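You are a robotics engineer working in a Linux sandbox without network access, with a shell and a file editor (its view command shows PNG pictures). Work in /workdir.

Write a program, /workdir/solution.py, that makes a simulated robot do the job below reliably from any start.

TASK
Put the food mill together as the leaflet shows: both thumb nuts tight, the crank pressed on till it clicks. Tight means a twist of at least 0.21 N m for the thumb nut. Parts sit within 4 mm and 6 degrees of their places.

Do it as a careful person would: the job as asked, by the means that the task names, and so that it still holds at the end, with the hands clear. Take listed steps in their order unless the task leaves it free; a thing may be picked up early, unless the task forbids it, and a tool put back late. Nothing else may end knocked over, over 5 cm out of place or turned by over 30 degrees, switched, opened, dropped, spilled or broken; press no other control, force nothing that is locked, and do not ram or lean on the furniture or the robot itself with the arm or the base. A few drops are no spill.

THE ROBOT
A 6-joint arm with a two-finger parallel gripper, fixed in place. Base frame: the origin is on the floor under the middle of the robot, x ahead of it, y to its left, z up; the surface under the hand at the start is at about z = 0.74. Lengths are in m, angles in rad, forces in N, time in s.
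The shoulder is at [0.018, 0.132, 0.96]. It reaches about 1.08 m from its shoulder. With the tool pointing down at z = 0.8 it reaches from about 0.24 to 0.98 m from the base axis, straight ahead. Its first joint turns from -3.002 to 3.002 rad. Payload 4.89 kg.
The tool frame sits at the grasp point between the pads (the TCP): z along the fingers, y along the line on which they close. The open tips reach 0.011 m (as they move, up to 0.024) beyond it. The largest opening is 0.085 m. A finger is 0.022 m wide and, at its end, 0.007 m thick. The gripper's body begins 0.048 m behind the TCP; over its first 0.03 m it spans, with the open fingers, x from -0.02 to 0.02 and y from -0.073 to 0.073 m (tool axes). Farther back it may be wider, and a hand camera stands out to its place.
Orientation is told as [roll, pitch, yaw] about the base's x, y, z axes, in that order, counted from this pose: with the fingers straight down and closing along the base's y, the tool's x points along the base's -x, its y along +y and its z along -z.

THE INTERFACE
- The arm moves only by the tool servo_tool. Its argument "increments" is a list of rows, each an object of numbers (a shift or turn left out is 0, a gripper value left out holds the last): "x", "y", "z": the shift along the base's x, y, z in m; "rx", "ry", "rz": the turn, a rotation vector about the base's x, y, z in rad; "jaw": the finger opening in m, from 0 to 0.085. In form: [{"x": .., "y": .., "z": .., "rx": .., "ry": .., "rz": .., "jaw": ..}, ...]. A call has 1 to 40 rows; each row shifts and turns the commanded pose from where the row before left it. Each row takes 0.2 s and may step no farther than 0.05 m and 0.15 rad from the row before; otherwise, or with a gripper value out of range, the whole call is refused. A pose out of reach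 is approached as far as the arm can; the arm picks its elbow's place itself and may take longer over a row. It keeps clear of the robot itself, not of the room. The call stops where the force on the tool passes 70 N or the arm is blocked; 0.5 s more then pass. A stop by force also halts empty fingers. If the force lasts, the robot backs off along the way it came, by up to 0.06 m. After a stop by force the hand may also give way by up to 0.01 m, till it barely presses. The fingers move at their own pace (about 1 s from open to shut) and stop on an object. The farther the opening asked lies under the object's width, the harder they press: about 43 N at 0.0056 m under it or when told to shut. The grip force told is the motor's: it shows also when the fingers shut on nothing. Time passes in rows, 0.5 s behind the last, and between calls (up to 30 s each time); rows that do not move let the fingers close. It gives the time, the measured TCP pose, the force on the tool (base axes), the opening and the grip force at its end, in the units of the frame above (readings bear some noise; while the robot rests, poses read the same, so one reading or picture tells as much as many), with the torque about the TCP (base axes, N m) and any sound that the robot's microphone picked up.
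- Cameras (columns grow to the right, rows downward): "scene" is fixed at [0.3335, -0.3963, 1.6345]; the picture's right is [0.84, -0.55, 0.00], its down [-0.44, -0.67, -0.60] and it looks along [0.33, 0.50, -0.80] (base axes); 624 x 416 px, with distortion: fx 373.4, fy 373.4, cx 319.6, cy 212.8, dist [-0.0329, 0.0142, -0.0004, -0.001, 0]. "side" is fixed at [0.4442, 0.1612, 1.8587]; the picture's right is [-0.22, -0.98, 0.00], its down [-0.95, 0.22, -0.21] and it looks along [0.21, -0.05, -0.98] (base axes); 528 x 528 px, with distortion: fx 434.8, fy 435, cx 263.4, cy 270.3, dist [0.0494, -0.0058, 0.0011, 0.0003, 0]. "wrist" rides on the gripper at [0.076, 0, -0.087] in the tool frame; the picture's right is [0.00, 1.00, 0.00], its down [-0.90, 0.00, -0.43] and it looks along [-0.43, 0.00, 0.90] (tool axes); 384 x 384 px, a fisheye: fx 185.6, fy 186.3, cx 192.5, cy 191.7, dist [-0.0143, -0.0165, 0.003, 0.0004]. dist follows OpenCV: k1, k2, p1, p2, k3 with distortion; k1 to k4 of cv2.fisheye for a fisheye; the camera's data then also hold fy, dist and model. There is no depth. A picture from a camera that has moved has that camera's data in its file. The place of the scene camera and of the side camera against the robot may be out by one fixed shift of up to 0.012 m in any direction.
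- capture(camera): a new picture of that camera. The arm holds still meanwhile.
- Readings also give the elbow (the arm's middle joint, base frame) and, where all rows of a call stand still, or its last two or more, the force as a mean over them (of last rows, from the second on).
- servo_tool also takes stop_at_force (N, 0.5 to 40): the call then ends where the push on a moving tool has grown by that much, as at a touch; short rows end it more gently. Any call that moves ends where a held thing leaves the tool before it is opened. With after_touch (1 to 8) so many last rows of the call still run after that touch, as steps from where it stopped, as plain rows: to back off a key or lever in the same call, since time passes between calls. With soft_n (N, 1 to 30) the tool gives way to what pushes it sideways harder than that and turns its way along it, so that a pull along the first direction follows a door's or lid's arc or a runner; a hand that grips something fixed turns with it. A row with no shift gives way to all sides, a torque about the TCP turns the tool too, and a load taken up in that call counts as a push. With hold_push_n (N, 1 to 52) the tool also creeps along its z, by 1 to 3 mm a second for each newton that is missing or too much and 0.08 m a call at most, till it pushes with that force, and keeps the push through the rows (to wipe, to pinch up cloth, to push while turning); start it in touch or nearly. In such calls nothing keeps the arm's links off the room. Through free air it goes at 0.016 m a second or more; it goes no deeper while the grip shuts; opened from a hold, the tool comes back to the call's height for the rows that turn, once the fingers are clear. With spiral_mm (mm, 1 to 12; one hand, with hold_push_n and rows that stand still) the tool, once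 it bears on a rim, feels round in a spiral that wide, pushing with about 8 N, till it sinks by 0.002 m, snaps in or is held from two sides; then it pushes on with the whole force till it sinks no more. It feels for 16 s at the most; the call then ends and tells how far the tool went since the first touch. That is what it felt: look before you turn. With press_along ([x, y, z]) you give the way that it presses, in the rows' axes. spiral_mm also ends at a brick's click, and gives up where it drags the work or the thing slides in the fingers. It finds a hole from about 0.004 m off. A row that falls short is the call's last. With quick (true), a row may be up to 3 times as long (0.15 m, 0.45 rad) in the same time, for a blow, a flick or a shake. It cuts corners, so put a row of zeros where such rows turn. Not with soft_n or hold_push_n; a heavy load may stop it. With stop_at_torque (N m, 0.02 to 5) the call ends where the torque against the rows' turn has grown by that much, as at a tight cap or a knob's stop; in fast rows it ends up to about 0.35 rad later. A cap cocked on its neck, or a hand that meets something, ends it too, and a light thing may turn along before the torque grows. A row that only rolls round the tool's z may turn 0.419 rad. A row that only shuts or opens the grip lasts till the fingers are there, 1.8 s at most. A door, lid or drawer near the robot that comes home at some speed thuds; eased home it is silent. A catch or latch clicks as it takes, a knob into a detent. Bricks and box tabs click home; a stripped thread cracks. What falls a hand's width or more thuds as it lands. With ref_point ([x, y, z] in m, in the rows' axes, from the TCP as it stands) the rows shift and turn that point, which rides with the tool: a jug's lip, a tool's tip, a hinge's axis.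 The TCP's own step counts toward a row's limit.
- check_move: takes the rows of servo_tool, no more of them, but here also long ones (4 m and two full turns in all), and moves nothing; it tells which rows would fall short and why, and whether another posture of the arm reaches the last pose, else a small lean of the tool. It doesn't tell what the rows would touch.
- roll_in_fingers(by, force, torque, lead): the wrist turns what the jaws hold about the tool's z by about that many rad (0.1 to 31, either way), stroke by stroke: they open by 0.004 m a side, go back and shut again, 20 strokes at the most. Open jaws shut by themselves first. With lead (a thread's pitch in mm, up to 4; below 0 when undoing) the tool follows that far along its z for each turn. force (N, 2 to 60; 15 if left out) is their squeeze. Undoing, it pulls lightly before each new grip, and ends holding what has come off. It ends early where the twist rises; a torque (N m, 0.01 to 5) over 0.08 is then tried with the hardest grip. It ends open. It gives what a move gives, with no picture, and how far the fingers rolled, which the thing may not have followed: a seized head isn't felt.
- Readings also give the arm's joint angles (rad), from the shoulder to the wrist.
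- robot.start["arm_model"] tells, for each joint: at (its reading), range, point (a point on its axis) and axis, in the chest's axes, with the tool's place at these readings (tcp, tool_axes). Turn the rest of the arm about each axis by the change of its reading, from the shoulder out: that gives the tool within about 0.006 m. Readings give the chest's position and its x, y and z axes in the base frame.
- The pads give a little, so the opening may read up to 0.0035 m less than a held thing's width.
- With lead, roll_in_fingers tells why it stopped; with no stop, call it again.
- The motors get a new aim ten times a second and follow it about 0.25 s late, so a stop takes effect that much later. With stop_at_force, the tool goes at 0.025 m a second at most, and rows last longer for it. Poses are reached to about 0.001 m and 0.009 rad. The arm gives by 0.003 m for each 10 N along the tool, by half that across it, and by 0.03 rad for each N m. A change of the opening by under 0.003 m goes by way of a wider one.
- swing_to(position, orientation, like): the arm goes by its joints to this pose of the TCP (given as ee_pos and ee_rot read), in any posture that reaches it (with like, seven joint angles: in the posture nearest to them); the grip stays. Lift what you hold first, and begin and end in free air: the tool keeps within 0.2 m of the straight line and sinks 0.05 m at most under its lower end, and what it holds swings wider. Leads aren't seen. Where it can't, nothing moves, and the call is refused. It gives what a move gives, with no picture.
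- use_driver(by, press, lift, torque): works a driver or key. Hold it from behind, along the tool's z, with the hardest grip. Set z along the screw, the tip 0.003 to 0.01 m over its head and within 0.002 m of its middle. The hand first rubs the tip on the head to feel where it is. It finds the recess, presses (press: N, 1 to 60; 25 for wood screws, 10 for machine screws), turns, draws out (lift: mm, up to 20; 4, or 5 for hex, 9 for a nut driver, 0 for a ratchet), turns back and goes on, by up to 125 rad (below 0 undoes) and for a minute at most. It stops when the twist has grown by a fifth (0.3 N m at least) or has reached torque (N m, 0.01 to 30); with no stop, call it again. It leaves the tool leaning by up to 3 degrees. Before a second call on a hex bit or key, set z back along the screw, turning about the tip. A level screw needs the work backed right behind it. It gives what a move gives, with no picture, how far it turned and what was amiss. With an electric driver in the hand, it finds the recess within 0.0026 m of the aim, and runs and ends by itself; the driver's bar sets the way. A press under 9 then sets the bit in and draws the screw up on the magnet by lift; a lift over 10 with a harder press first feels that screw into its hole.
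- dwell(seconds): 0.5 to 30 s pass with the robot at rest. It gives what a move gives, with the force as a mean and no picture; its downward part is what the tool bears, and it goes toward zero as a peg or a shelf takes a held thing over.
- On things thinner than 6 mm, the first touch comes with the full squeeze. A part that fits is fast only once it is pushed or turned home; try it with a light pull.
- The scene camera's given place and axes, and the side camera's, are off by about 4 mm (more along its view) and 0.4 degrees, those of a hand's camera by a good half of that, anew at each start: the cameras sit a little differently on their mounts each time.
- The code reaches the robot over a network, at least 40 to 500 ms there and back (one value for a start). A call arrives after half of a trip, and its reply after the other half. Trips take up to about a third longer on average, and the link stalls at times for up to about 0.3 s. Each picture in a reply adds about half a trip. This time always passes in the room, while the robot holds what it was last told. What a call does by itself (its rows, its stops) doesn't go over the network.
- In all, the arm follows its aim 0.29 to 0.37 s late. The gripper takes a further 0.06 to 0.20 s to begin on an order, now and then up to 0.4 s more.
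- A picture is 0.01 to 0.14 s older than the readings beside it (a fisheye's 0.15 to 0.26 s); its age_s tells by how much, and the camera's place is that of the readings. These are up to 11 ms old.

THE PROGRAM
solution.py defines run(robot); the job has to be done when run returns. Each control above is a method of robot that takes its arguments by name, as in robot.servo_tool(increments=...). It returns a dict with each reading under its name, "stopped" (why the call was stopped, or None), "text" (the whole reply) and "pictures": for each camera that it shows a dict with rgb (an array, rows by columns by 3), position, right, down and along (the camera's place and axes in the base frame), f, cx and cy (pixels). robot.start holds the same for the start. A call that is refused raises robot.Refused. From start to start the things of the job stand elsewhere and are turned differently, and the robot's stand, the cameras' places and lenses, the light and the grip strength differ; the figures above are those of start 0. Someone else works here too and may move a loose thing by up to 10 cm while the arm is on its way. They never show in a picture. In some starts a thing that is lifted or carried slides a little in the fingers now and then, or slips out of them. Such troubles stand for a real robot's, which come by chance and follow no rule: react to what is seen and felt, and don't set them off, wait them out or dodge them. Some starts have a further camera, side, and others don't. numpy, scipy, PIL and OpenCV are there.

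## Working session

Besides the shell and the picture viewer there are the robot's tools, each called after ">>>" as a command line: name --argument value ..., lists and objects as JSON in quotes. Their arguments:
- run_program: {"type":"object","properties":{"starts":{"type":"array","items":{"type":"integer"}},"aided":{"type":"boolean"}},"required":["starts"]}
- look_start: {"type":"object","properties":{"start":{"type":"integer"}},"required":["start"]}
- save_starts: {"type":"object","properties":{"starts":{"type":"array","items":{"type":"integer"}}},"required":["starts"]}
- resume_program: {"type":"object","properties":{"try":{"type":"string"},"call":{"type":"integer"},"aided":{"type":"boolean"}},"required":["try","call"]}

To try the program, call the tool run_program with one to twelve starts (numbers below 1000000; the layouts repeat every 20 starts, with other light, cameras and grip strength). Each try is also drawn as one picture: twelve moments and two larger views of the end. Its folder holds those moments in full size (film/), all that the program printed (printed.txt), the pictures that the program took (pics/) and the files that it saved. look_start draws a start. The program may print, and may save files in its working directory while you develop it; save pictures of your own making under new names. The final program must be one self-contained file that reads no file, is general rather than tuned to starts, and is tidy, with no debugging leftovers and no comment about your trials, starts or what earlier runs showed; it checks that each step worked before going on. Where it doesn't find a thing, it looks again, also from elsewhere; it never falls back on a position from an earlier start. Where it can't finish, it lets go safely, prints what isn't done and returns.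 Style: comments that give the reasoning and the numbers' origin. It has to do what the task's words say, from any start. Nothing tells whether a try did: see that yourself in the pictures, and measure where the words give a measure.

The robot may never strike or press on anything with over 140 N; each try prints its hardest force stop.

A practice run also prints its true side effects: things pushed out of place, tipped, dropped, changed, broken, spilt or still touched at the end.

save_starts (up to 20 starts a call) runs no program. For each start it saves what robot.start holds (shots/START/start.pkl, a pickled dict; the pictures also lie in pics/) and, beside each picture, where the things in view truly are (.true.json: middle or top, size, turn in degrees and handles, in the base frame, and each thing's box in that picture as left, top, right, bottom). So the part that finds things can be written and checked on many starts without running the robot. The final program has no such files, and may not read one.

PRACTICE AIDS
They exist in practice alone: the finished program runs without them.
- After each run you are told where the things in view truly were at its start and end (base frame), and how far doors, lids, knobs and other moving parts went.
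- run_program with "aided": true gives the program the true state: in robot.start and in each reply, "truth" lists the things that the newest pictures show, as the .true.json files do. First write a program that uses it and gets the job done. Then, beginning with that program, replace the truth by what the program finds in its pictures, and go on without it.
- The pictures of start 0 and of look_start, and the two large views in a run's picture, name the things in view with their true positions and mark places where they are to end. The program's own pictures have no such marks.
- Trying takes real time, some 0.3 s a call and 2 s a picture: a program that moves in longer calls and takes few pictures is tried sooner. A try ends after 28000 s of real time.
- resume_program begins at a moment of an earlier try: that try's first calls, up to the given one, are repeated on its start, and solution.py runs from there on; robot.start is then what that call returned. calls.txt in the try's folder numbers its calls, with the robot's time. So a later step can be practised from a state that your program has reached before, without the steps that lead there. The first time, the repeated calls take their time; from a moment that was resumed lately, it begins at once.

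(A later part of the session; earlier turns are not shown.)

>>> run_program --starts '[20,21,22,23,24,25,26,27,28,29]' --aided true

```text
start 20: the program ran to its end; ended at 31 s after 25 calls; force stops 0; side effects: none; picture: runs/007_start20/film.png
truly, at the start (base frame, m): mill stand middle [0.605, 0.195, 0.823], turned 13.0 degrees; pulp bowl middle [0.578, 0.412, 0.776], turned 54.0 degrees; mill hopper middle [0.778, 0.493, 0.782], turned -88.0 degrees; sieve disc middle [0.573, 0.012, 0.759], turned -16.0 degrees; mill rotor middle [0.513, -0.196, 0.788], turned -105.0 degrees; bridge bar middle [0.84, -0.113, 0.769], turned -91.0 degrees; thumb nut middle [0.698, -0.26, 0.751], turned 34.0 degrees; thumb nut middle [0.753, -0.148, 0.758], turned -143.0 degrees; mill crank middle [0.976, -0.136, 0.766], turned 42.0 degrees; mill parts board middle [0.715, -0.11, 0.754], turned -91.0 degrees; bowl board middle [0.698, 0.49, 0.745], turned -88.0 degrees; food mill leaflet middle [1.008, 0.248, 0.873], turned -89.0 degrees
truly, at the end (base frame, m): mill stand middle [0.605, 0.195, 0.823], turned 13.0 degrees; pulp bowl middle [0.578, 0.412, 0.776], turned 54.0 degrees; mill hopper middle [0.778, 0.493, 0.782], turned -88.0 degrees; sieve disc middle [0.573, 0.012, 0.759], turned -16.0 degrees; mill rotor middle [0.513, -0.196, 0.788], turned -105.0 degrees; bridge bar middle [0.84, -0.113, 0.769], turned -91.0 degrees; thumb nut middle [0.698, -0.26, 0.751], turned 34.0 degrees; thumb nut middle [0.753, -0.148, 0.758], turned -143.0 degrees; mill crank middle [0.976, -0.136, 0.766], turned 42.0 degrees; blue t-shirt middle [0.704, 0.76, 0.772], its own corners (two of the hem, then the upper outer ends) [[0.7, 0.839, 0.741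], [0.708, 0.767, 0.741], [0.606, 0.711, 0.741], [0.781, 0.815, 0.741]], the middle of its top edge [0.682, 0.676, 0.745], 20% lying open; bowl board middle [0.698, 0.49, 0.745], turned -88.0 degrees

start 21: the program ran to its end; ended at 29 s after 25 calls; force stops 0; side effects: none; picture: runs/007_start21/film.png
truly, at the start (base frame, m): mill stand middle [0.705, -0.005, 0.823], turned -90.0 degrees; pulp bowl middle [0.588, 0.315, 0.776], turned 74.0 degrees; mill hopper middle [0.795, 0.245, 0.782], turned 103.0 degrees; sieve disc middle [0.609, -0.223, 0.759], turned -12.0 degrees; mill rotor middle [0.745, -0.235, 0.804], turned -180.0 degrees; bridge bar middle [0.85, -0.31, 0.769], turned -90.0 degrees; thumb nut middle [0.751, -0.153, 0.748], turned -51.0 degrees; thumb nut middle [0.586, -0.324, 0.758], turned 115.0 degrees; mill crank middle [0.857, -0.08, 0.762], turned -105.0 degrees
truly, at the end (base frame, m): mill stand middle [0.705, -0.005, 0.823], turned -90.0 degrees; pulp bowl middle [0.588, 0.315, 0.776], turned 74.0 degrees; mill hopper middle [0.795, 0.245, 0.782], turned 103.0 degrees; sieve disc middle [0.609, -0.223, 0.759], turned -12.0 degrees; mill rotor middle [0.745, -0.235, 0.804], turned -180.0 degrees; bridge bar middle [0.85, -0.31, 0.769], turned -90.0 degrees; thumb nut middle [0.751, -0.153, 0.748], turned -51.0 degrees; thumb nut middle [0.586, -0.324, 0.758], turned 115.0 degrees; mill crank middle [0.857, -0.08, 0.762], turned -105.0 degrees; blue t-shirt middle [0.704, 0.56, 0.772], its own corners (two of the hem, then the upper outer ends) [[0.7, 0.639, 0.741], [0.708, 0.567, 0.741], [0.606, 0.511, 0.741], [0.781, 0.615, 0.741]], the middle of its top edge [0.682, 0.476, 0.745], 20% lying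 open; bowl board middle [0.735, 0.303, 0.745], turned -87.0 degrees; green jar cloth middle [0.978, 0.565, 0.755], its own corners [[0.944, 0.608, 0.743], [0.959, 0.474, 0.775], [1.033, 0.469, 0.75], [1.049, 0.613, 0.741]], 39% lying open

start 22: the program ran to its end; ended at 33 s after 25 calls; force stops 0; side effects: none; picture: runs/007_start22/film.png
truly, at the start (base frame, m): mill stand middle [0.565, -0.102, 0.823], turned 46.0 degrees; pulp bowl middle [0.598, 0.226, 0.776], turned 38.0 degrees; mill hopper middle [0.811, 0.232, 0.782], turned 4.0 degrees; sieve disc middle [0.538, -0.306, 0.756], turned -93.0 degrees; mill rotor middle [0.839, -0.155, 0.789], turned 114.0 degrees; bridge bar middle [0.85, -0.41, 0.769], turned -90.0 degrees; thumb nut middle [0.744, -0.214, 0.748], turned 141.0 degrees; thumb nut middle [0.674, -0.301, 0.758], turned -92.0 degrees; mill crank middle [0.55, -0.442, 0.767], turned 165.0 degrees; bowl board middle [0.695, 0.195, 0.745], turned -92.0 degrees
truly, at the end (base frame, m): mill stand middle [0.565, -0.102, 0.823], turned 46.0 degrees; pulp bowl middle [0.598, 0.226, 0.776], turned 38.0 degrees; mill hopper middle [0.811, 0.232, 0.782], turned 4.0 degrees; sieve disc middle [0.538, -0.306, 0.756], turned -93.0 degrees; mill rotor middle [0.839, -0.155, 0.789], turned 114.0 degrees; bridge bar middle [0.85, -0.41, 0.769], turned -90.0 degrees; thumb nut middle [0.744, -0.214, 0.748], turned 141.0 degrees; thumb nut middle [0.674, -0.301, 0.758], turned -92.0 degrees; mill crank middle [0.55, -0.442, 0.767], turned 165.0 degrees; blue t-shirt middle [0.704, 0.46, 0.772], its own corners (two of the hem, then the upper outer ends) [[0.7, 0.539, 0.741], [0.708, 0.467, 0.741], [0.606, 0.411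, 0.741], [0.781, 0.515, 0.741]], the middle of its top edge [0.682, 0.376, 0.745], 20% lying open; bowl board middle [0.695, 0.195, 0.745], turned -92.0 degrees; green jar cloth middle [0.978, 0.465, 0.755], its own corners [[0.944, 0.508, 0.743], [0.959, 0.374, 0.775], [1.033, 0.369, 0.75], [1.049, 0.513, 0.741]], 39% lying open

start 23: the program ran to its end; ended at 29 s after 25 calls; force stops 0; side effects: none; picture: runs/007_start23/film.png
truly, at the start (base frame, m): mill stand middle [0.684, 0.152, 0.823], turned 101.0 degrees; pulp bowl middle [0.414, 0.332, 0.771], turned 145.0 degrees; mill hopper middle [0.755, 0.497, 0.782], turned 161.0 degrees; sieve disc middle [0.503, 0.116, 0.749], turned -155.0 degrees; mill rotor middle [0.644, -0.084, 0.804], turned 180.0 degrees; bridge bar middle [0.749, -0.16, 0.769], turned -90.0 degrees; thumb nut middle [0.677, 0.007, 0.753], turned -175.0 degrees; thumb nut middle [0.678, -0.267, 0.758], turned 24.0 degrees; mill crank middle [0.584, -0.008, 0.762], turned -177.0 degrees; bowl board middle [0.615, 0.457, 0.745], turned -90.0 degrees
truly, at the end (base frame, m): mill stand middle [0.684, 0.152, 0.823], turned 101.0 degrees; pulp bowl middle [0.414, 0.332, 0.771], turned 145.0 degrees; mill hopper middle [0.755, 0.497, 0.782], turned 161.0 degrees; sieve disc middle [0.503, 0.116, 0.749], turned -155.0 degrees; mill rotor middle [0.644, -0.084, 0.804], turned 180.0 degrees; bridge bar middle [0.749, -0.16, 0.769], turned -90.0 degrees; thumb nut middle [0.677, 0.007, 0.753], turned -175.0 degrees; thumb nut middle [0.678, -0.267, 0.758], turned 24.0 degrees; mill crank middle [0.584, -0.008, 0.762], turned -177.0 degrees; blue t-shirt middle [0.605, 0.71, 0.772], its own corners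 (two of the hem, then the upper outer ends) [[0.6, 0.789, 0.741], [0.609, 0.717, 0.741], [0.506, 0.66, 0.741], [0.681, 0.764, 0.741]], the middle of its top edge [0.582, 0.626, 0.745], 20% lying open; bowl board middle [0.615, 0.457, 0.745], turned -90.0 degrees

start 24: the program ran to its end; ended at 29 s after 25 calls; force stops 0; side effects: none; picture: runs/007_start24/film.png
truly, at the start (base frame, m): mill stand middle [0.571, -0.058, 0.823], turned -157.0 degrees; pulp bowl middle [0.524, 0.229, 0.776], turned -116.0 degrees; mill hopper middle [0.851, 0.279, 0.781], turned 180.0 degrees; sieve disc middle [0.575, -0.285, 0.759], turned 180.0 degrees; mill rotor middle [0.887, -0.403, 0.792], turned 86.0 degrees; bridge bar middle [0.8, -0.36, 0.769], turned -90.0 degrees; thumb nut middle [0.696, -0.258, 0.758], turned -112.0 degrees; thumb nut middle [0.527, -0.403, 0.758], turned 2.0 degrees; mill crank middle [0.678, -0.411, 0.772], turned 69.0 degrees; bowl board middle [0.676, 0.258, 0.745], turned -87.0 degrees
truly, at the end (base frame, m): mill stand middle [0.571, -0.058, 0.823], turned -157.0 degrees; pulp bowl middle [0.524, 0.229, 0.776], turned -116.0 degrees; mill hopper middle [0.851, 0.279, 0.781], turned 180.0 degrees; sieve disc middle [0.575, -0.285, 0.759], turned 180.0 degrees; mill rotor middle [0.887, -0.403, 0.792], turned 86.0 degrees; bridge bar middle [0.8, -0.36, 0.769], turned -90.0 degrees; thumb nut middle [0.696, -0.258, 0.758], turned -112.0 degrees; thumb nut middle [0.527, -0.403, 0.758], turned 2.0 degrees; mill crank middle [0.678, -0.411, 0.772], turned 69.0 degrees; blue t-shirt middle [0.655, 0.51, 0.772], its own corners (two of the hem, then the upper outer ends) [[0.65, 0.589, 0.741], [0.659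, 0.517, 0.741], [0.556, 0.46, 0.741], [0.731, 0.564, 0.741]], the middle of its top edge [0.632, 0.426, 0.745], 20% lying open; bowl board middle [0.676, 0.258, 0.745], turned -87.0 degrees; green jar cloth middle [0.928, 0.515, 0.755], its own corners [[0.894, 0.557, 0.743], [0.909, 0.423, 0.775], [0.983, 0.419, 0.75], [0.999, 0.563, 0.741]], 39% lying open

start 25: the program ran to its end; ended at 30 s after 25 calls; force stops 0; side effects: none; picture: runs/007_start25/film.png
truly, at the start (base frame, m): mill stand middle [0.711, 0.032, 0.823], turned -93.0 degrees; pulp bowl middle [0.531, 0.304, 0.772], turned -106.0 degrees; mill hopper middle [0.746, 0.32, 0.782], turned 1.0 degrees; sieve disc middle [0.575, -0.322, 0.759], turned -53.0 degrees; mill rotor middle [0.557, -0.016, 0.789], turned 100.0 degrees; bridge bar middle [0.85, -0.26, 0.769], turned -90.0 degrees; thumb nut middle [0.734, -0.397, 0.758], turned -50.0 degrees; thumb nut middle [0.542, -0.111, 0.748], turned -112.0 degrees; mill crank middle [0.864, -0.049, 0.762], turned -34.0 degrees; bowl board middle [0.719, 0.36, 0.745], turned -89.0 degrees
truly, at the end (base frame, m): mill stand middle [0.711, 0.032, 0.823], turned -93.0 degrees; pulp bowl middle [0.531, 0.304, 0.772], turned -106.0 degrees; mill hopper middle [0.746, 0.32, 0.782], turned 1.0 degrees; sieve disc middle [0.575, -0.322, 0.759], turned -53.0 degrees; mill rotor middle [0.557, -0.016, 0.789], turned 100.0 degrees; bridge bar middle [0.85, -0.26, 0.769], turned -90.0 degrees; thumb nut middle [0.734, -0.397, 0.758], turned -50.0 degrees; thumb nut middle [0.542, -0.111, 0.748], turned -112.0 degrees; mill crank middle [0.864, -0.049, 0.762], turned -34.0 degrees; blue t-shirt middle [0.704, 0.61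, 0.772], its own corners (two of the hem, then the upper outer ends) [[0.7, 0.689, 0.741], [0.708, 0.617, 0.741], [0.606, 0.561, 0.741], [0.781, 0.665, 0.741]], the middle of its top edge [0.682, 0.526, 0.745], 20% lying open; bowl board middle [0.719, 0.36, 0.745], turned -89.0 degrees

start 26: the program ran to its end; ended at 30 s after 25 calls; force stops 0; side effects: none; picture: runs/007_start26/film.png
truly, at the start (base frame, m): mill stand middle [0.492, 0.184, 0.823], turned -180.0 degrees; pulp bowl middle [0.552, 0.364, 0.776], turned 72.0 degrees; mill hopper middle [0.72, 0.46, 0.782], turned -89.0 degrees; sieve disc middle [0.441, 0.014, 0.754], turned 161.0 degrees; mill rotor middle [0.695, 0.147, 0.789], turned -6.0 degrees; bridge bar middle [0.75, -0.16, 0.769], turned -90.0 degrees; thumb nut middle [0.47, -0.17, 0.758], turned 127.0 degrees; thumb nut middle [0.684, -0.159, 0.758], turned -152.0 degrees; mill crank middle [0.642, 0.011, 0.752], turned -30.0 degrees; food mill leaflet middle [0.92, 0.145, 0.873], turned -90.0 degrees; mill parts board middle [0.625, -0.16, 0.754], turned -90.0 degrees
truly, at the end (base frame, m): mill stand middle [0.492, 0.184, 0.823], turned -180.0 degrees; pulp bowl middle [0.552, 0.364, 0.776], turned 72.0 degrees; mill hopper middle [0.72, 0.46, 0.782], turned -89.0 degrees; sieve disc middle [0.441, 0.014, 0.754], turned 161.0 degrees; mill rotor middle [0.695, 0.147, 0.789], turned -6.0 degrees; bridge bar middle [0.75, -0.16, 0.769], turned -90.0 degrees; thumb nut middle [0.47, -0.17, 0.758], turned 127.0 degrees; thumb nut middle [0.684, -0.159, 0.758], turned -152.0 degrees; mill crank middle [0.642, 0.011, 0.752], turned -30.0 degrees; blue t-shirt middle [0.605, 0.71, 0.772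], its own corners (two of the hem, then the upper outer ends) [[0.6, 0.789, 0.741], [0.609, 0.717, 0.741], [0.506, 0.66, 0.741], [0.681, 0.764, 0.741]], the middle of its top edge [0.582, 0.626, 0.745], 20% lying open; bowl board middle [0.64, 0.459, 0.745], turned -89.0 degrees; green jar cloth middle [0.878, 0.715, 0.755], its own corners [[0.844, 0.757, 0.743], [0.859, 0.623, 0.775], [0.933, 0.619, 0.75], [0.949, 0.763, 0.741]], 39% lying open

start 27: the program ran to its end; ended at 33 s after 25 calls; force stops 0; side effects: none; picture: runs/007_start27/film.png
truly, at the start (base frame, m): mill stand middle [0.676, 0.151, 0.823], turned 11.0 degrees; pulp bowl middle [0.448, 0.382, 0.774], turned -106.0 degrees; mill hopper middle [0.717, 0.498, 0.782], turned 5.0 degrees; sieve disc middle [0.431, -0.008, 0.755], turned 174.0 degrees; mill rotor middle [0.561, -0.144, 0.799], turned 40.0 degrees; bridge bar middle [0.75, -0.16, 0.769], turned -90.0 degrees; thumb nut middle [0.581, -0.257, 0.758], turned 90.0 degrees; thumb nut middle [0.487, -0.315, 0.748], turned -29.0 degrees; mill crank middle [0.872, -0.132, 0.77], turned -161.0 degrees; mill parts board middle [0.625, -0.16, 0.754], turned -90.0 degrees
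truly, at the end (base frame, m): mill stand middle [0.676, 0.151, 0.823], turned 11.0 degrees; pulp bowl middle [0.448, 0.382, 0.774], turned -106.0 degrees; mill hopper middle [0.717, 0.498, 0.782], turned 5.0 degrees; sieve disc middle [0.431, -0.008, 0.755], turned 174.0 degrees; mill rotor middle [0.561, -0.144, 0.799], turned 40.0 degrees; bridge bar middle [0.75, -0.16, 0.769], turned -90.0 degrees; thumb nut middle [0.581, -0.257, 0.758], turned 90.0 degrees; thumb nut middle [0.487, -0.315, 0.748], turned -29.0 degrees; mill crank middle [0.872, -0.132, 0.77], turned -161.0 degrees; blue t-shirt middle [0.604, 0.71, 0.772], its own corners (two of the hem, then the upper outer ends) [[0.6, 0.789, 0.741], [0.608, 0.717, 0.741], [0.506, 0.661, 0.741], [0.681, 0.765, 0.741]], the middle of its top edge [0.582, 0.626, 0.745], 20% lying open; bowl board middle [0.624, 0.451, 0.745], turned -90.0 degrees; green jar cloth middle [0.878, 0.715, 0.755], its own corners [[0.844, 0.758, 0.743], [0.859, 0.624, 0.775], [0.933, 0.619, 0.75], [0.949, 0.763, 0.741]], 39% lying open

start 28: the program ran to its end; ended at 30 s after 25 calls; force stops 0; side effects: none; picture: runs/007_start28/film.png
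truly, at the start (base frame, m): mill stand middle [0.654, -0.008, 0.823], turned -8.0 degrees; pulp bowl middle [0.578, 0.214, 0.776], turned -43.0 degrees; mill hopper middle [0.802, 0.338, 0.782], turned -4.0 degrees; sieve disc middle [0.529, -0.178, 0.755], turned -3.0 degrees; mill rotor middle [0.735, -0.187, 0.798], turned 162.0 degrees; bridge bar middle [0.846, -0.305, 0.769], turned -89.0 degrees; thumb nut middle [0.938, -0.311, 0.755], turned 59.0 degrees; thumb nut middle [0.566, -0.305, 0.758], turned -163.0 degrees; mill crank middle [0.861, -0.029, 0.762], turned 143.0 degrees; mill parts board middle [0.721, -0.306, 0.754], turned -89.0 degrees
truly, at the end (base frame, m): mill stand middle [0.654, -0.008, 0.823], turned -8.0 degrees; pulp bowl middle [0.578, 0.214, 0.776], turned -43.0 degrees; mill hopper middle [0.802, 0.338, 0.782], turned -4.0 degrees; sieve disc middle [0.529, -0.178, 0.755], turned -3.0 degrees; mill rotor middle [0.735, -0.187, 0.798], turned 162.0 degrees; bridge bar middle [0.846, -0.305, 0.769], turned -89.0 degrees; thumb nut middle [0.938, -0.311, 0.755], turned 59.0 degrees; thumb nut middle [0.566, -0.305, 0.758], turned -163.0 degrees; mill crank middle [0.861, -0.029, 0.762], turned 143.0 degrees; blue t-shirt middle [0.704, 0.56, 0.772], its own corners (two of the hem, then the upper outer ends) [[0.7, 0.639, 0.741], [0.708, 0.567, 0.741], [0.606, 0.511, 0.741], [0.781, 0.615, 0.741]], the middle of its top edge [0.682, 0.476, 0.745], 20% lying open; bowl board middle [0.738, 0.269, 0.745], turned -92.0 degrees; green jar cloth middle [0.978, 0.565, 0.755], its own corners [[0.944, 0.608, 0.743], [0.959, 0.474, 0.775], [1.033, 0.469, 0.75], [1.049, 0.613, 0.741]], 39% lying open

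start 29: the program ran to its end; ended at 32 s after 25 calls; force stops 0; side effects: none; picture: runs/007_start29/film.png
truly, at the start (base frame, m): mill stand middle [0.632, 0.141, 0.823], turned 94.0 degrees; pulp bowl middle [0.522, 0.42, 0.773], turned 157.0 degrees; mill hopper middle [0.752, 0.483, 0.782], turned -135.0 degrees; sieve disc middle [0.596, -0.101, 0.759], turned 74.0 degrees; mill rotor middle [0.57, -0.228, 0.799], turned 92.0 degrees; bridge bar middle [0.85, -0.16, 0.769], turned -90.0 degrees; thumb nut middle [0.716, -0.025, 0.758], turned 158.0 degrees; thumb nut middle [0.782, -0.064, 0.758], turned 146.0 degrees; mill crank middle [0.813, 0.155, 0.762], turned 58.0 degrees
truly, at the end (base frame, m): mill stand middle [0.632, 0.141, 0.823], turned 94.0 degrees; pulp bowl middle [0.522, 0.42, 0.773], turned 157.0 degrees; mill hopper middle [0.752, 0.483, 0.782], turned -135.0 degrees; sieve disc middle [0.596, -0.101, 0.759], turned 74.0 degrees; mill rotor middle [0.57, -0.228, 0.799], turned 92.0 degrees; bridge bar middle [0.85, -0.16, 0.769], turned -90.0 degrees; thumb nut middle [0.716, -0.025, 0.758], turned 158.0 degrees; thumb nut middle [0.782, -0.064, 0.758], turned 146.0 degrees; mill crank middle [0.813, 0.155, 0.762], turned 58.0 degrees; blue t-shirt middle [0.704, 0.71, 0.772], its own corners (two of the hem, then the upper outer ends) [[0.7, 0.789, 0.741], [0.708, 0.717, 0.741], [0.606, 0.661, 0.741], [0.781, 0.765, 0.741]], the middle of its top edge [0.682, 0.626, 0.745], 20% lying open; bowl board middle [0.701, 0.455, 0.745], turned -86.0 degrees
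```

>>> run_program --starts '[30,31,32,33,34,35,36,37,38,39]' --aided true

```text
start 30: the program ran to its end; ended at 31 s after 25 calls; force stops 0; side effects: none; picture: runs/008_start30/film.png
truly, at the start (base frame, m): mill stand middle [0.658, -0.021, 0.823], turned 161.0 degrees; pulp bowl middle [0.455, 0.32, 0.775], turned -153.0 degrees; mill hopper middle [0.792, 0.309, 0.782], turned 179.0 degrees; sieve disc middle [0.445, -0.373, 0.757], turned -131.0 degrees; mill rotor middle [0.639, -0.248, 0.804], turned -179.0 degrees; bridge bar middle [0.746, -0.32, 0.769], turned -89.0 degrees; thumb nut middle [0.475, -0.13, 0.748], turned 30.0 degrees; thumb nut middle [0.672, -0.445, 0.758], turned 39.0 degrees; mill crank middle [0.799, -0.375, 0.763], turned -106.0 degrees; mill parts board middle [0.621, -0.323, 0.754], turned -89.0 degrees
truly, at the end (base frame, m): mill stand middle [0.658, -0.021, 0.823], turned 161.0 degrees; pulp bowl middle [0.455, 0.32, 0.775], turned -153.0 degrees; mill hopper middle [0.792, 0.309, 0.782], turned 179.0 degrees; sieve disc middle [0.445, -0.373, 0.757], turned -131.0 degrees; mill rotor middle [0.639, -0.248, 0.804], turned -179.0 degrees; bridge bar middle [0.746, -0.32, 0.769], turned -89.0 degrees; thumb nut middle [0.475, -0.13, 0.748], turned 30.0 degrees; thumb nut middle [0.672, -0.445, 0.758], turned 39.0 degrees; mill crank middle [0.799, -0.375, 0.763], turned -106.0 degrees; blue t-shirt middle [0.605, 0.56, 0.772], its own corners (two of the hem, then the upper outer ends) [[0.6, 0.639, 0.741], [0.609, 0.567, 0.741], [0.506, 0.51, 0.741], [0.681, 0.614, 0.741]], the middle of its top edge [0.582, 0.476, 0.745], 20% lying open; bowl board middle [0.628, 0.314, 0.745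], turned -90.0 degrees; green jar cloth middle [0.878, 0.565, 0.755], its own corners [[0.844, 0.607, 0.743], [0.859, 0.473, 0.775], [0.933, 0.469, 0.75], [0.949, 0.613, 0.741]], 39% lying open

start 31: the program ran to its end; ended at 31 s after 25 calls; force stops 0; side effects: none; picture: runs/008_start31/film.png
truly, at the start (base frame, m): mill stand middle [0.647, 0.079, 0.823], turned 158.0 degrees; pulp bowl middle [0.531, 0.358, 0.776], turned 47.0 degrees; mill hopper middle [0.785, 0.431, 0.782], turned -173.0 degrees; sieve disc middle [0.493, -0.115, 0.756], turned 30.0 degrees; mill rotor middle [0.691, -0.384, 0.799], turned -131.0 degrees; bridge bar middle [0.8, -0.26, 0.769], turned -90.0 degrees; thumb nut middle [0.663, -0.109, 0.75], turned 154.0 degrees; thumb nut middle [0.735, -0.177, 0.758], turned 123.0 degrees; mill crank middle [0.493, -0.282, 0.767], turned -161.0 degrees; mill parts board middle [0.675, -0.26, 0.754], turned -90.0 degrees; checked tea towel middle [0.63, -0.528, 0.766], its own corners [[0.642, -0.46, 0.741], [0.535, -0.494, 0.741], [0.57, -0.588, 0.741], [0.655, -0.48, 0.778]], 21% lying open
truly, at the end (base frame, m): mill stand middle [0.647, 0.079, 0.823], turned 158.0 degrees; pulp bowl middle [0.531, 0.358, 0.776], turned 47.0 degrees; mill hopper middle [0.785, 0.431, 0.782], turned -173.0 degrees; sieve disc middle [0.493, -0.115, 0.756], turned 30.0 degrees; mill rotor middle [0.691, -0.384, 0.799], turned -131.0 degrees; bridge bar middle [0.8, -0.26, 0.769], turned -90.0 degrees; thumb nut middle [0.663, -0.109, 0.75], turned 154.0 degrees; thumb nut middle [0.735, -0.177, 0.758], turned 123.0 degrees; mill crank middle [0.493, -0.282, 0.767], turned -161.0 degrees; blue t-shirt middle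 [0.654, 0.61, 0.772], its own corners (two of the hem, then the upper outer ends) [[0.65, 0.689, 0.741], [0.658, 0.617, 0.741], [0.556, 0.561, 0.741], [0.731, 0.665, 0.741]], the middle of its top edge [0.632, 0.526, 0.745], 20% lying open; bowl board middle [0.664, 0.356, 0.745], turned -88.0 degrees; green jar cloth middle [0.928, 0.615, 0.755], its own corners [[0.894, 0.658, 0.743], [0.909, 0.524, 0.775], [0.983, 0.519, 0.75], [0.999, 0.663, 0.741]], 39% lying open

start 32: the program ran to its end; ended at 40 s after 25 calls; force stops 0; side effects: none; picture: runs/008_start32/film.png
truly, at the start (base frame, m): mill stand middle [0.651, 0.122, 0.823], turned -151.0 degrees; pulp bowl middle [0.425, 0.274, 0.771], turned 94.0 degrees; mill hopper middle [0.705, 0.4, 0.782], turned -90.0 degrees; sieve disc middle [0.446, 0.018, 0.749], turned 77.0 degrees; mill rotor middle [0.473, -0.139, 0.799], turned -151.0 degrees; bridge bar middle [0.725, -0.223, 0.769], turned -89.0 degrees; thumb nut middle [0.764, -0.033, 0.748], turned -30.0 degrees; thumb nut middle [0.415, -0.289, 0.748], turned -22.0 degrees; mill crank middle [0.628, -0.289, 0.778], turned -46.0 degrees; mill parts board middle [0.6, -0.225, 0.754], turned -89.0 degrees; checked tea towel middle [0.58, -0.478, 0.766], its own corners [[0.592, -0.41, 0.741], [0.484, -0.444, 0.741], [0.52, -0.538, 0.741], [0.605, -0.43, 0.778]], 21% lying open; long white dish middle [0.845, -0.28, 0.748], turned -90.0 degrees
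truly, at the end (base frame, m): mill stand middle [0.651, 0.122, 0.823], turned -151.0 degrees; pulp bowl middle [0.425, 0.274, 0.771], turned 94.0 degrees; mill hopper middle [0.705, 0.4, 0.782], turned -90.0 degrees; sieve disc middle [0.446, 0.018, 0.749], turned 77.0 degrees; mill rotor middle [0.473, -0.139, 0.799], turned -151.0 degrees; bridge bar middle [0.725, -0.223, 0.769], turned -89.0 degrees; thumb nut middle [0.764, -0.033, 0.748], turned -30.0 degrees; thumb nut middle [0.415, -0.289, 0.748], turned -22.0 degrees; mill crank middle [0.628, -0.289, 0.778], turned -46.0 degrees; blue t-shirt middle [0.605, 0.66, 0.772], its own corners (two of the hem, then the upper outer ends) [[0.6, 0.739, 0.741], [0.609, 0.667, 0.741], [0.506, 0.61, 0.741], [0.681, 0.714, 0.741]], the middle of its top edge [0.582, 0.576, 0.745], 20% lying open; bowl board middle [0.625, 0.4, 0.745], turned -90.0 degrees; green jar cloth middle [0.878, 0.665, 0.755], its own corners [[0.844, 0.707, 0.743], [0.859, 0.573, 0.775], [0.933, 0.569, 0.75], [0.949, 0.713, 0.741]], 39% lying open

start 33: the program ran to its end; ended at 36 s after 25 calls; force stops 0; side effects: none; picture: runs/008_start33/film.png
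truly, at the start (base frame, m): mill stand middle [0.705, 0.027, 0.823], turned 156.0 degrees; pulp bowl middle [0.538, 0.355, 0.776], turned 2.0 degrees; mill hopper middle [0.719, 0.377, 0.782], turned 80.0 degrees; sieve disc middle [0.52, -0.173, 0.759], turned -8.0 degrees; mill rotor middle [0.5, 0.075, 0.789], turned -158.0 degrees; bridge bar middle [0.8, -0.26, 0.769], turned -90.0 degrees; thumb nut middle [0.905, -0.271, 0.756], turned 147.0 degrees; thumb nut middle [0.649, -0.417, 0.748], turned -104.0 degrees; mill crank middle [0.504, -0.278, 0.767], turned 178.0 degrees; mill parts board middle [0.675, -0.26, 0.754], turned -90.0 degrees; checked tea towel middle [0.63, -0.528, 0.766], its own corners [[0.642, -0.46, 0.741], [0.535, -0.494, 0.741], [0.57, -0.588, 0.741], [0.655, -0.48, 0.778]], 21% lying open
truly, at the end (base frame, m): mill stand middle [0.705, 0.027, 0.823], turned 156.0 degrees; pulp bowl middle [0.538, 0.355, 0.776], turned 2.0 degrees; mill hopper middle [0.719, 0.377, 0.782], turned 80.0 degrees; sieve disc middle [0.52, -0.173, 0.759], turned -8.0 degrees; mill rotor middle [0.5, 0.075, 0.789], turned -158.0 degrees; bridge bar middle [0.8, -0.26, 0.769], turned -90.0 degrees; thumb nut middle [0.905, -0.271, 0.756], turned 147.0 degrees; thumb nut middle [0.649, -0.417, 0.748], turned -104.0 degrees; mill crank middle [0.504, -0.278, 0.767], turned 178.0 degrees; blue t-shirt middle [0.654, 0.61, 0.772], its own corners (two of the hem, then the upper outer ends) [[0.65, 0.689, 0.741], [0.658, 0.617, 0.741], [0.556, 0.561, 0.741], [0.731, 0.665, 0.741]], the middle of its top edge [0.632, 0.526, 0.745], 20% lying open; bowl board middle [0.673, 0.36, 0.745], turned -91.0 degrees; green jar cloth middle [0.928, 0.615, 0.755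], its own corners [[0.894, 0.658, 0.743], [0.909, 0.524, 0.775], [0.983, 0.519, 0.75], [0.999, 0.663, 0.741]], 39% lying open

start 34: the program ran to its end; ended at 29 s after 25 calls; force stops 0; side effects: none; picture: runs/008_start34/film.png
truly, at the start (base frame, m): mill stand middle [0.655, 0.195, 0.823], turned -90.0 degrees; pulp bowl middle [0.528, 0.431, 0.776], turned 7.0 degrees; mill hopper middle [0.762, 0.472, 0.782], turned -95.0 degrees; sieve disc middle [0.486, 0.112, 0.749], turned 110.0 degrees; mill rotor middle [0.803, 0.124, 0.789], turned -64.0 degrees; bridge bar middle [0.8, -0.11, 0.769], turned -90.0 degrees; thumb nut middle [0.745, -0.066, 0.758], turned 41.0 degrees; thumb nut middle [0.519, -0.266, 0.748], turned -107.0 degrees; mill crank middle [0.535, -0.071, 0.772], turned 93.0 degrees; bowl board middle [0.682, 0.479, 0.745], turned -95.0 degrees; mill parts board middle [0.675, -0.11, 0.754], turned -90.0 degrees
truly, at the end (base frame, m): mill stand middle [0.655, 0.195, 0.823], turned -90.0 degrees; pulp bowl middle [0.528, 0.431, 0.776], turned 7.0 degrees; mill hopper middle [0.762, 0.472, 0.782], turned -95.0 degrees; sieve disc middle [0.486, 0.112, 0.749], turned 110.0 degrees; mill rotor middle [0.803, 0.124, 0.789], turned -64.0 degrees; bridge bar middle [0.8, -0.11, 0.769], turned -90.0 degrees; thumb nut middle [0.745, -0.066, 0.758], turned 41.0 degrees; thumb nut middle [0.519, -0.266, 0.748], turned -107.0 degrees; mill crank middle [0.535, -0.071, 0.772], turned 93.0 degrees; blue t-shirt middle [0.655, 0.76, 0.772], its own corners (two of the hem, then the upper outer ends) [[0.65, 0.839, 0.741], [0.659, 0.767, 0.741], [0.556, 0.71, 0.741], [0.731, 0.814, 0.741]], the middle of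 its top edge [0.632, 0.676, 0.745], 20% lying open; bowl board middle [0.682, 0.479, 0.745], turned -95.0 degrees

start 35: the program ran to its end; ended at 34 s after 25 calls; force stops 0; side effects: none; picture: runs/008_start35/film.png
truly, at the start (base frame, m): mill stand middle [0.659, 0.116, 0.823], turned -173.0 degrees; pulp bowl middle [0.431, 0.177, 0.766], turned -161.0 degrees; mill hopper middle [0.578, 0.37, 0.782], turned 96.0 degrees; sieve disc middle [0.429, -0.124, 0.755], turned 98.0 degrees; mill rotor middle [0.645, -0.135, 0.804], turned 180.0 degrees; bridge bar middle [0.75, -0.21, 0.769], turned -90.0 degrees; thumb nut middle [0.498, -0.258, 0.758], turned -126.0 degrees; thumb nut middle [0.482, -0.371, 0.748], turned -30.0 degrees; mill crank middle [0.544, -0.07, 0.766], turned -94.0 degrees; bowl board middle [0.615, 0.4, 0.745], turned -86.0 degrees
truly, at the end (base frame, m): mill stand middle [0.659, 0.116, 0.823], turned -173.0 degrees; pulp bowl middle [0.431, 0.177, 0.766], turned -161.0 degrees; mill hopper middle [0.578, 0.37, 0.782], turned 96.0 degrees; sieve disc middle [0.429, -0.124, 0.755], turned 98.0 degrees; mill rotor middle [0.645, -0.135, 0.804], turned 180.0 degrees; bridge bar middle [0.75, -0.21, 0.769], turned -90.0 degrees; thumb nut middle [0.498, -0.258, 0.758], turned -126.0 degrees; thumb nut middle [0.482, -0.371, 0.748], turned -30.0 degrees; mill crank middle [0.544, -0.07, 0.766], turned -94.0 degrees; blue t-shirt middle [0.605, 0.66, 0.772], its own corners (two of the hem, then the upper outer ends) [[0.6, 0.739, 0.741], [0.609, 0.667, 0.741], [0.506, 0.61, 0.741], [0.681, 0.714, 0.741]], the middle of its top edge [0.582, 0.576, 0.745], 20% lying open; bowl board middle [0.615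, 0.4, 0.745], turned -86.0 degrees; green jar cloth middle [0.878, 0.665, 0.755], its own corners [[0.844, 0.707, 0.743], [0.859, 0.573, 0.775], [0.933, 0.569, 0.75], [0.949, 0.713, 0.741]], 39% lying open

start 36: the program ran to its end; ended at 44 s after 25 calls; force stops 0; side effects: none; picture: runs/008_start36/film.png
truly, at the start (base frame, m): mill stand middle [0.645, 0.112, 0.823], turned -2.0 degrees; pulp bowl middle [0.5, 0.352, 0.776], turned 154.0 degrees; mill hopper middle [0.741, 0.51, 0.782], turned 27.0 degrees; sieve disc middle [0.467, -0.238, 0.759], turned -179.0 degrees; mill rotor middle [0.528, -0.094, 0.799], turned 18.0 degrees; bridge bar middle [0.75, -0.16, 0.769], turned -90.0 degrees; thumb nut middle [0.592, -0.249, 0.758], turned 17.0 degrees; thumb nut middle [0.669, -0.32, 0.748], turned 102.0 degrees; mill crank middle [0.659, -0.13, 0.772], turned 9.0 degrees; mill parts board middle [0.625, -0.16, 0.754], turned -90.0 degrees
truly, at the end (base frame, m): mill stand middle [0.645, 0.112, 0.823], turned -2.0 degrees; pulp bowl middle [0.5, 0.352, 0.776], turned 154.0 degrees; mill hopper middle [0.741, 0.51, 0.782], turned 27.0 degrees; sieve disc middle [0.467, -0.238, 0.759], turned -179.0 degrees; mill rotor middle [0.528, -0.094, 0.799], turned 18.0 degrees; bridge bar middle [0.75, -0.16, 0.769], turned -90.0 degrees; thumb nut middle [0.592, -0.249, 0.758], turned 17.0 degrees; thumb nut middle [0.669, -0.32, 0.748], turned 102.0 degrees; mill crank middle [0.659, -0.13, 0.772], turned 9.0 degrees; blue t-shirt middle [0.604, 0.71, 0.772], its own corners (two of the hem, then the upper outer ends) [[0.6, 0.789, 0.741], [0.608, 0.717, 0.741], [0.506, 0.661, 0.741], [0.681, 0.765, 0.741]], the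 middle of its top edge [0.582, 0.626, 0.745], 20% lying open; bowl board middle [0.606, 0.435, 0.745], turned -81.0 degrees

start 37: the program ran to its end; ended at 30 s after 25 calls; force stops 0; side effects: none; picture: runs/008_start37/film.png
truly, at the start (base frame, m): mill stand middle [0.36, 0.54, 0.823], turned 46.0 degrees; pulp bowl middle [0.05, 0.694, 0.776], turned -8.0 degrees; mill hopper middle [0.219, 0.84, 0.782], turned -48.0 degrees; sieve disc middle [0.512, 0.168, 0.756], turned 20.0 degrees; mill rotor middle [0.475, 0.313, 0.799], turned 41.0 degrees; bridge bar middle [0.668, 0.449, 0.769], turned -45.0 degrees; thumb nut middle [0.587, 0.593, 0.753], turned 7.0 degrees; thumb nut middle [0.559, 0.381, 0.758], turned 37.0 degrees; mill crank middle [0.633, 0.348, 0.772], turned -165.0 degrees; mill parts board middle [0.58, 0.36, 0.754], turned -45.0 degrees
truly, at the end (base frame, m): mill stand middle [0.36, 0.54, 0.823], turned 46.0 degrees; pulp bowl middle [0.05, 0.694, 0.776], turned -8.0 degrees; mill hopper middle [0.219, 0.84, 0.782], turned -48.0 degrees; sieve disc middle [0.512, 0.168, 0.756], turned 20.0 degrees; mill rotor middle [0.475, 0.313, 0.799], turned 41.0 degrees; bridge bar middle [0.668, 0.449, 0.769], turned -45.0 degrees; thumb nut middle [0.587, 0.593, 0.753], turned 7.0 degrees; thumb nut middle [0.559, 0.381, 0.758], turned 37.0 degrees; mill crank middle [0.633, 0.348, 0.772], turned -165.0 degrees; blue t-shirt middle [-0.039, 0.965, 0.772], its own corners (two of the hem, then the upper outer ends) [[-0.099, 1.017, 0.741], [-0.042, 0.972, 0.741], [-0.074, 0.86, 0.741], [-0.024, 1.058, 0.741]], the middle of its top edge [0.004, 0.89, 0.745], 20% lying open; bowl board middle [0.16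, 0.787, 0.745], turned -48.0 degrees

start 38: the program ran to its end; ended at 30 s after 25 calls; force stops 0; side effects: none; picture: runs/008_start38/film.png
truly, at the start (base frame, m): mill stand middle [0.471, 0.083, 0.823], turned -22.0 degrees; pulp bowl middle [0.434, 0.335, 0.772], turned 113.0 degrees; mill hopper middle [0.756, 0.38, 0.782], turned 95.0 degrees; sieve disc middle [0.64, -0.11, 0.757], turned -32.0 degrees; mill rotor middle [0.495, -0.292, 0.799], turned -94.0 degrees; bridge bar middle [0.75, -0.26, 0.769], turned -90.0 degrees; thumb nut middle [0.647, -0.354, 0.758], turned -15.0 degrees; thumb nut middle [0.554, -0.433, 0.748], turned -169.0 degrees; mill crank middle [0.856, -0.28, 0.766], turned -90.0 degrees; mill parts board middle [0.625, -0.26, 0.754], turned -90.0 degrees; food mill leaflet middle [0.92, 0.045, 0.873], turned -90.0 degrees
truly, at the end (base frame, m): mill stand middle [0.471, 0.083, 0.823], turned -22.0 degrees; pulp bowl middle [0.434, 0.335, 0.772], turned 113.0 degrees; mill hopper middle [0.756, 0.38, 0.782], turned 95.0 degrees; sieve disc middle [0.64, -0.11, 0.757], turned -32.0 degrees; mill rotor middle [0.495, -0.292, 0.799], turned -94.0 degrees; bridge bar middle [0.75, -0.26, 0.769], turned -90.0 degrees; thumb nut middle [0.647, -0.354, 0.758], turned -15.0 degrees; thumb nut middle [0.554, -0.433, 0.748], turned -169.0 degrees; mill crank middle [0.856, -0.28, 0.766], turned -90.0 degrees; blue t-shirt middle [0.604, 0.61, 0.772], its own corners (two of the hem, then the upper outer ends) [[0.6, 0.689, 0.741], [0.608, 0.617, 0.741], [0.506, 0.561, 0.741], [0.681, 0.665, 0.741]], the middle of its top edge [0.582, 0.526, 0.745], 20% lying open; bowl board middle [0.625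, 0.35, 0.745], turned -90.0 degrees; green jar cloth middle [0.878, 0.615, 0.755], its own corners [[0.844, 0.658, 0.743], [0.859, 0.524, 0.775], [0.933, 0.519, 0.75], [0.949, 0.663, 0.741]], 39% lying open

start 39: the program ran to its end; ended at 37 s after 25 calls; force stops 0; side effects: none; picture: runs/008_start39/film.png
truly, at the start (base frame, m): mill stand middle [0.546, 0.116, 0.823], turned 8.0 degrees; pulp bowl middle [0.484, 0.344, 0.776], turned -5.0 degrees; mill hopper middle [0.692, 0.407, 0.782], turned -90.0 degrees; sieve disc middle [0.462, -0.088, 0.759], turned 171.0 degrees; mill rotor middle [0.645, -0.117, 0.799], turned -70.0 degrees; bridge bar middle [0.736, -0.137, 0.769], turned -86.0 degrees; thumb nut middle [0.759, 0.016, 0.751], turned -176.0 degrees; thumb nut middle [0.483, -0.316, 0.748], turned 39.0 degrees; mill crank middle [0.627, -0.273, 0.772], turned 164.0 degrees; mill parts board middle [0.612, -0.146, 0.754], turned -86.0 degrees; checked tea towel middle [0.58, -0.428, 0.766], its own corners [[0.592, -0.36, 0.741], [0.485, -0.394, 0.741], [0.52, -0.488, 0.741], [0.605, -0.38, 0.778]], 21% lying open
truly, at the end (base frame, m): mill stand middle [0.546, 0.116, 0.823], turned 8.0 degrees; pulp bowl middle [0.484, 0.344, 0.776], turned -5.0 degrees; mill hopper middle [0.692, 0.407, 0.782], turned -90.0 degrees; sieve disc middle [0.462, -0.088, 0.759], turned 171.0 degrees; mill rotor middle [0.645, -0.117, 0.799], turned -70.0 degrees; bridge bar middle [0.736, -0.137, 0.769], turned -86.0 degrees; thumb nut middle [0.759, 0.016, 0.751], turned -176.0 degrees; thumb nut middle [0.483, -0.316, 0.748], turned 39.0 degrees; mill crank middle [0.627, -0.273, 0.772], turned 164.0 degrees; blue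 t-shirt middle [0.604, 0.71, 0.772], its own corners (two of the hem, then the upper outer ends) [[0.6, 0.789, 0.741], [0.608, 0.717, 0.741], [0.506, 0.661, 0.741], [0.681, 0.765, 0.741]], the middle of its top edge [0.582, 0.626, 0.745], 20% lying open; bowl board middle [0.612, 0.407, 0.745], turned -90.0 degrees; green jar cloth middle [0.878, 0.715, 0.755], its own corners [[0.844, 0.758, 0.743], [0.859, 0.624, 0.775], [0.933, 0.619, 0.75], [0.949, 0.763, 0.741]], 39% lying open
```

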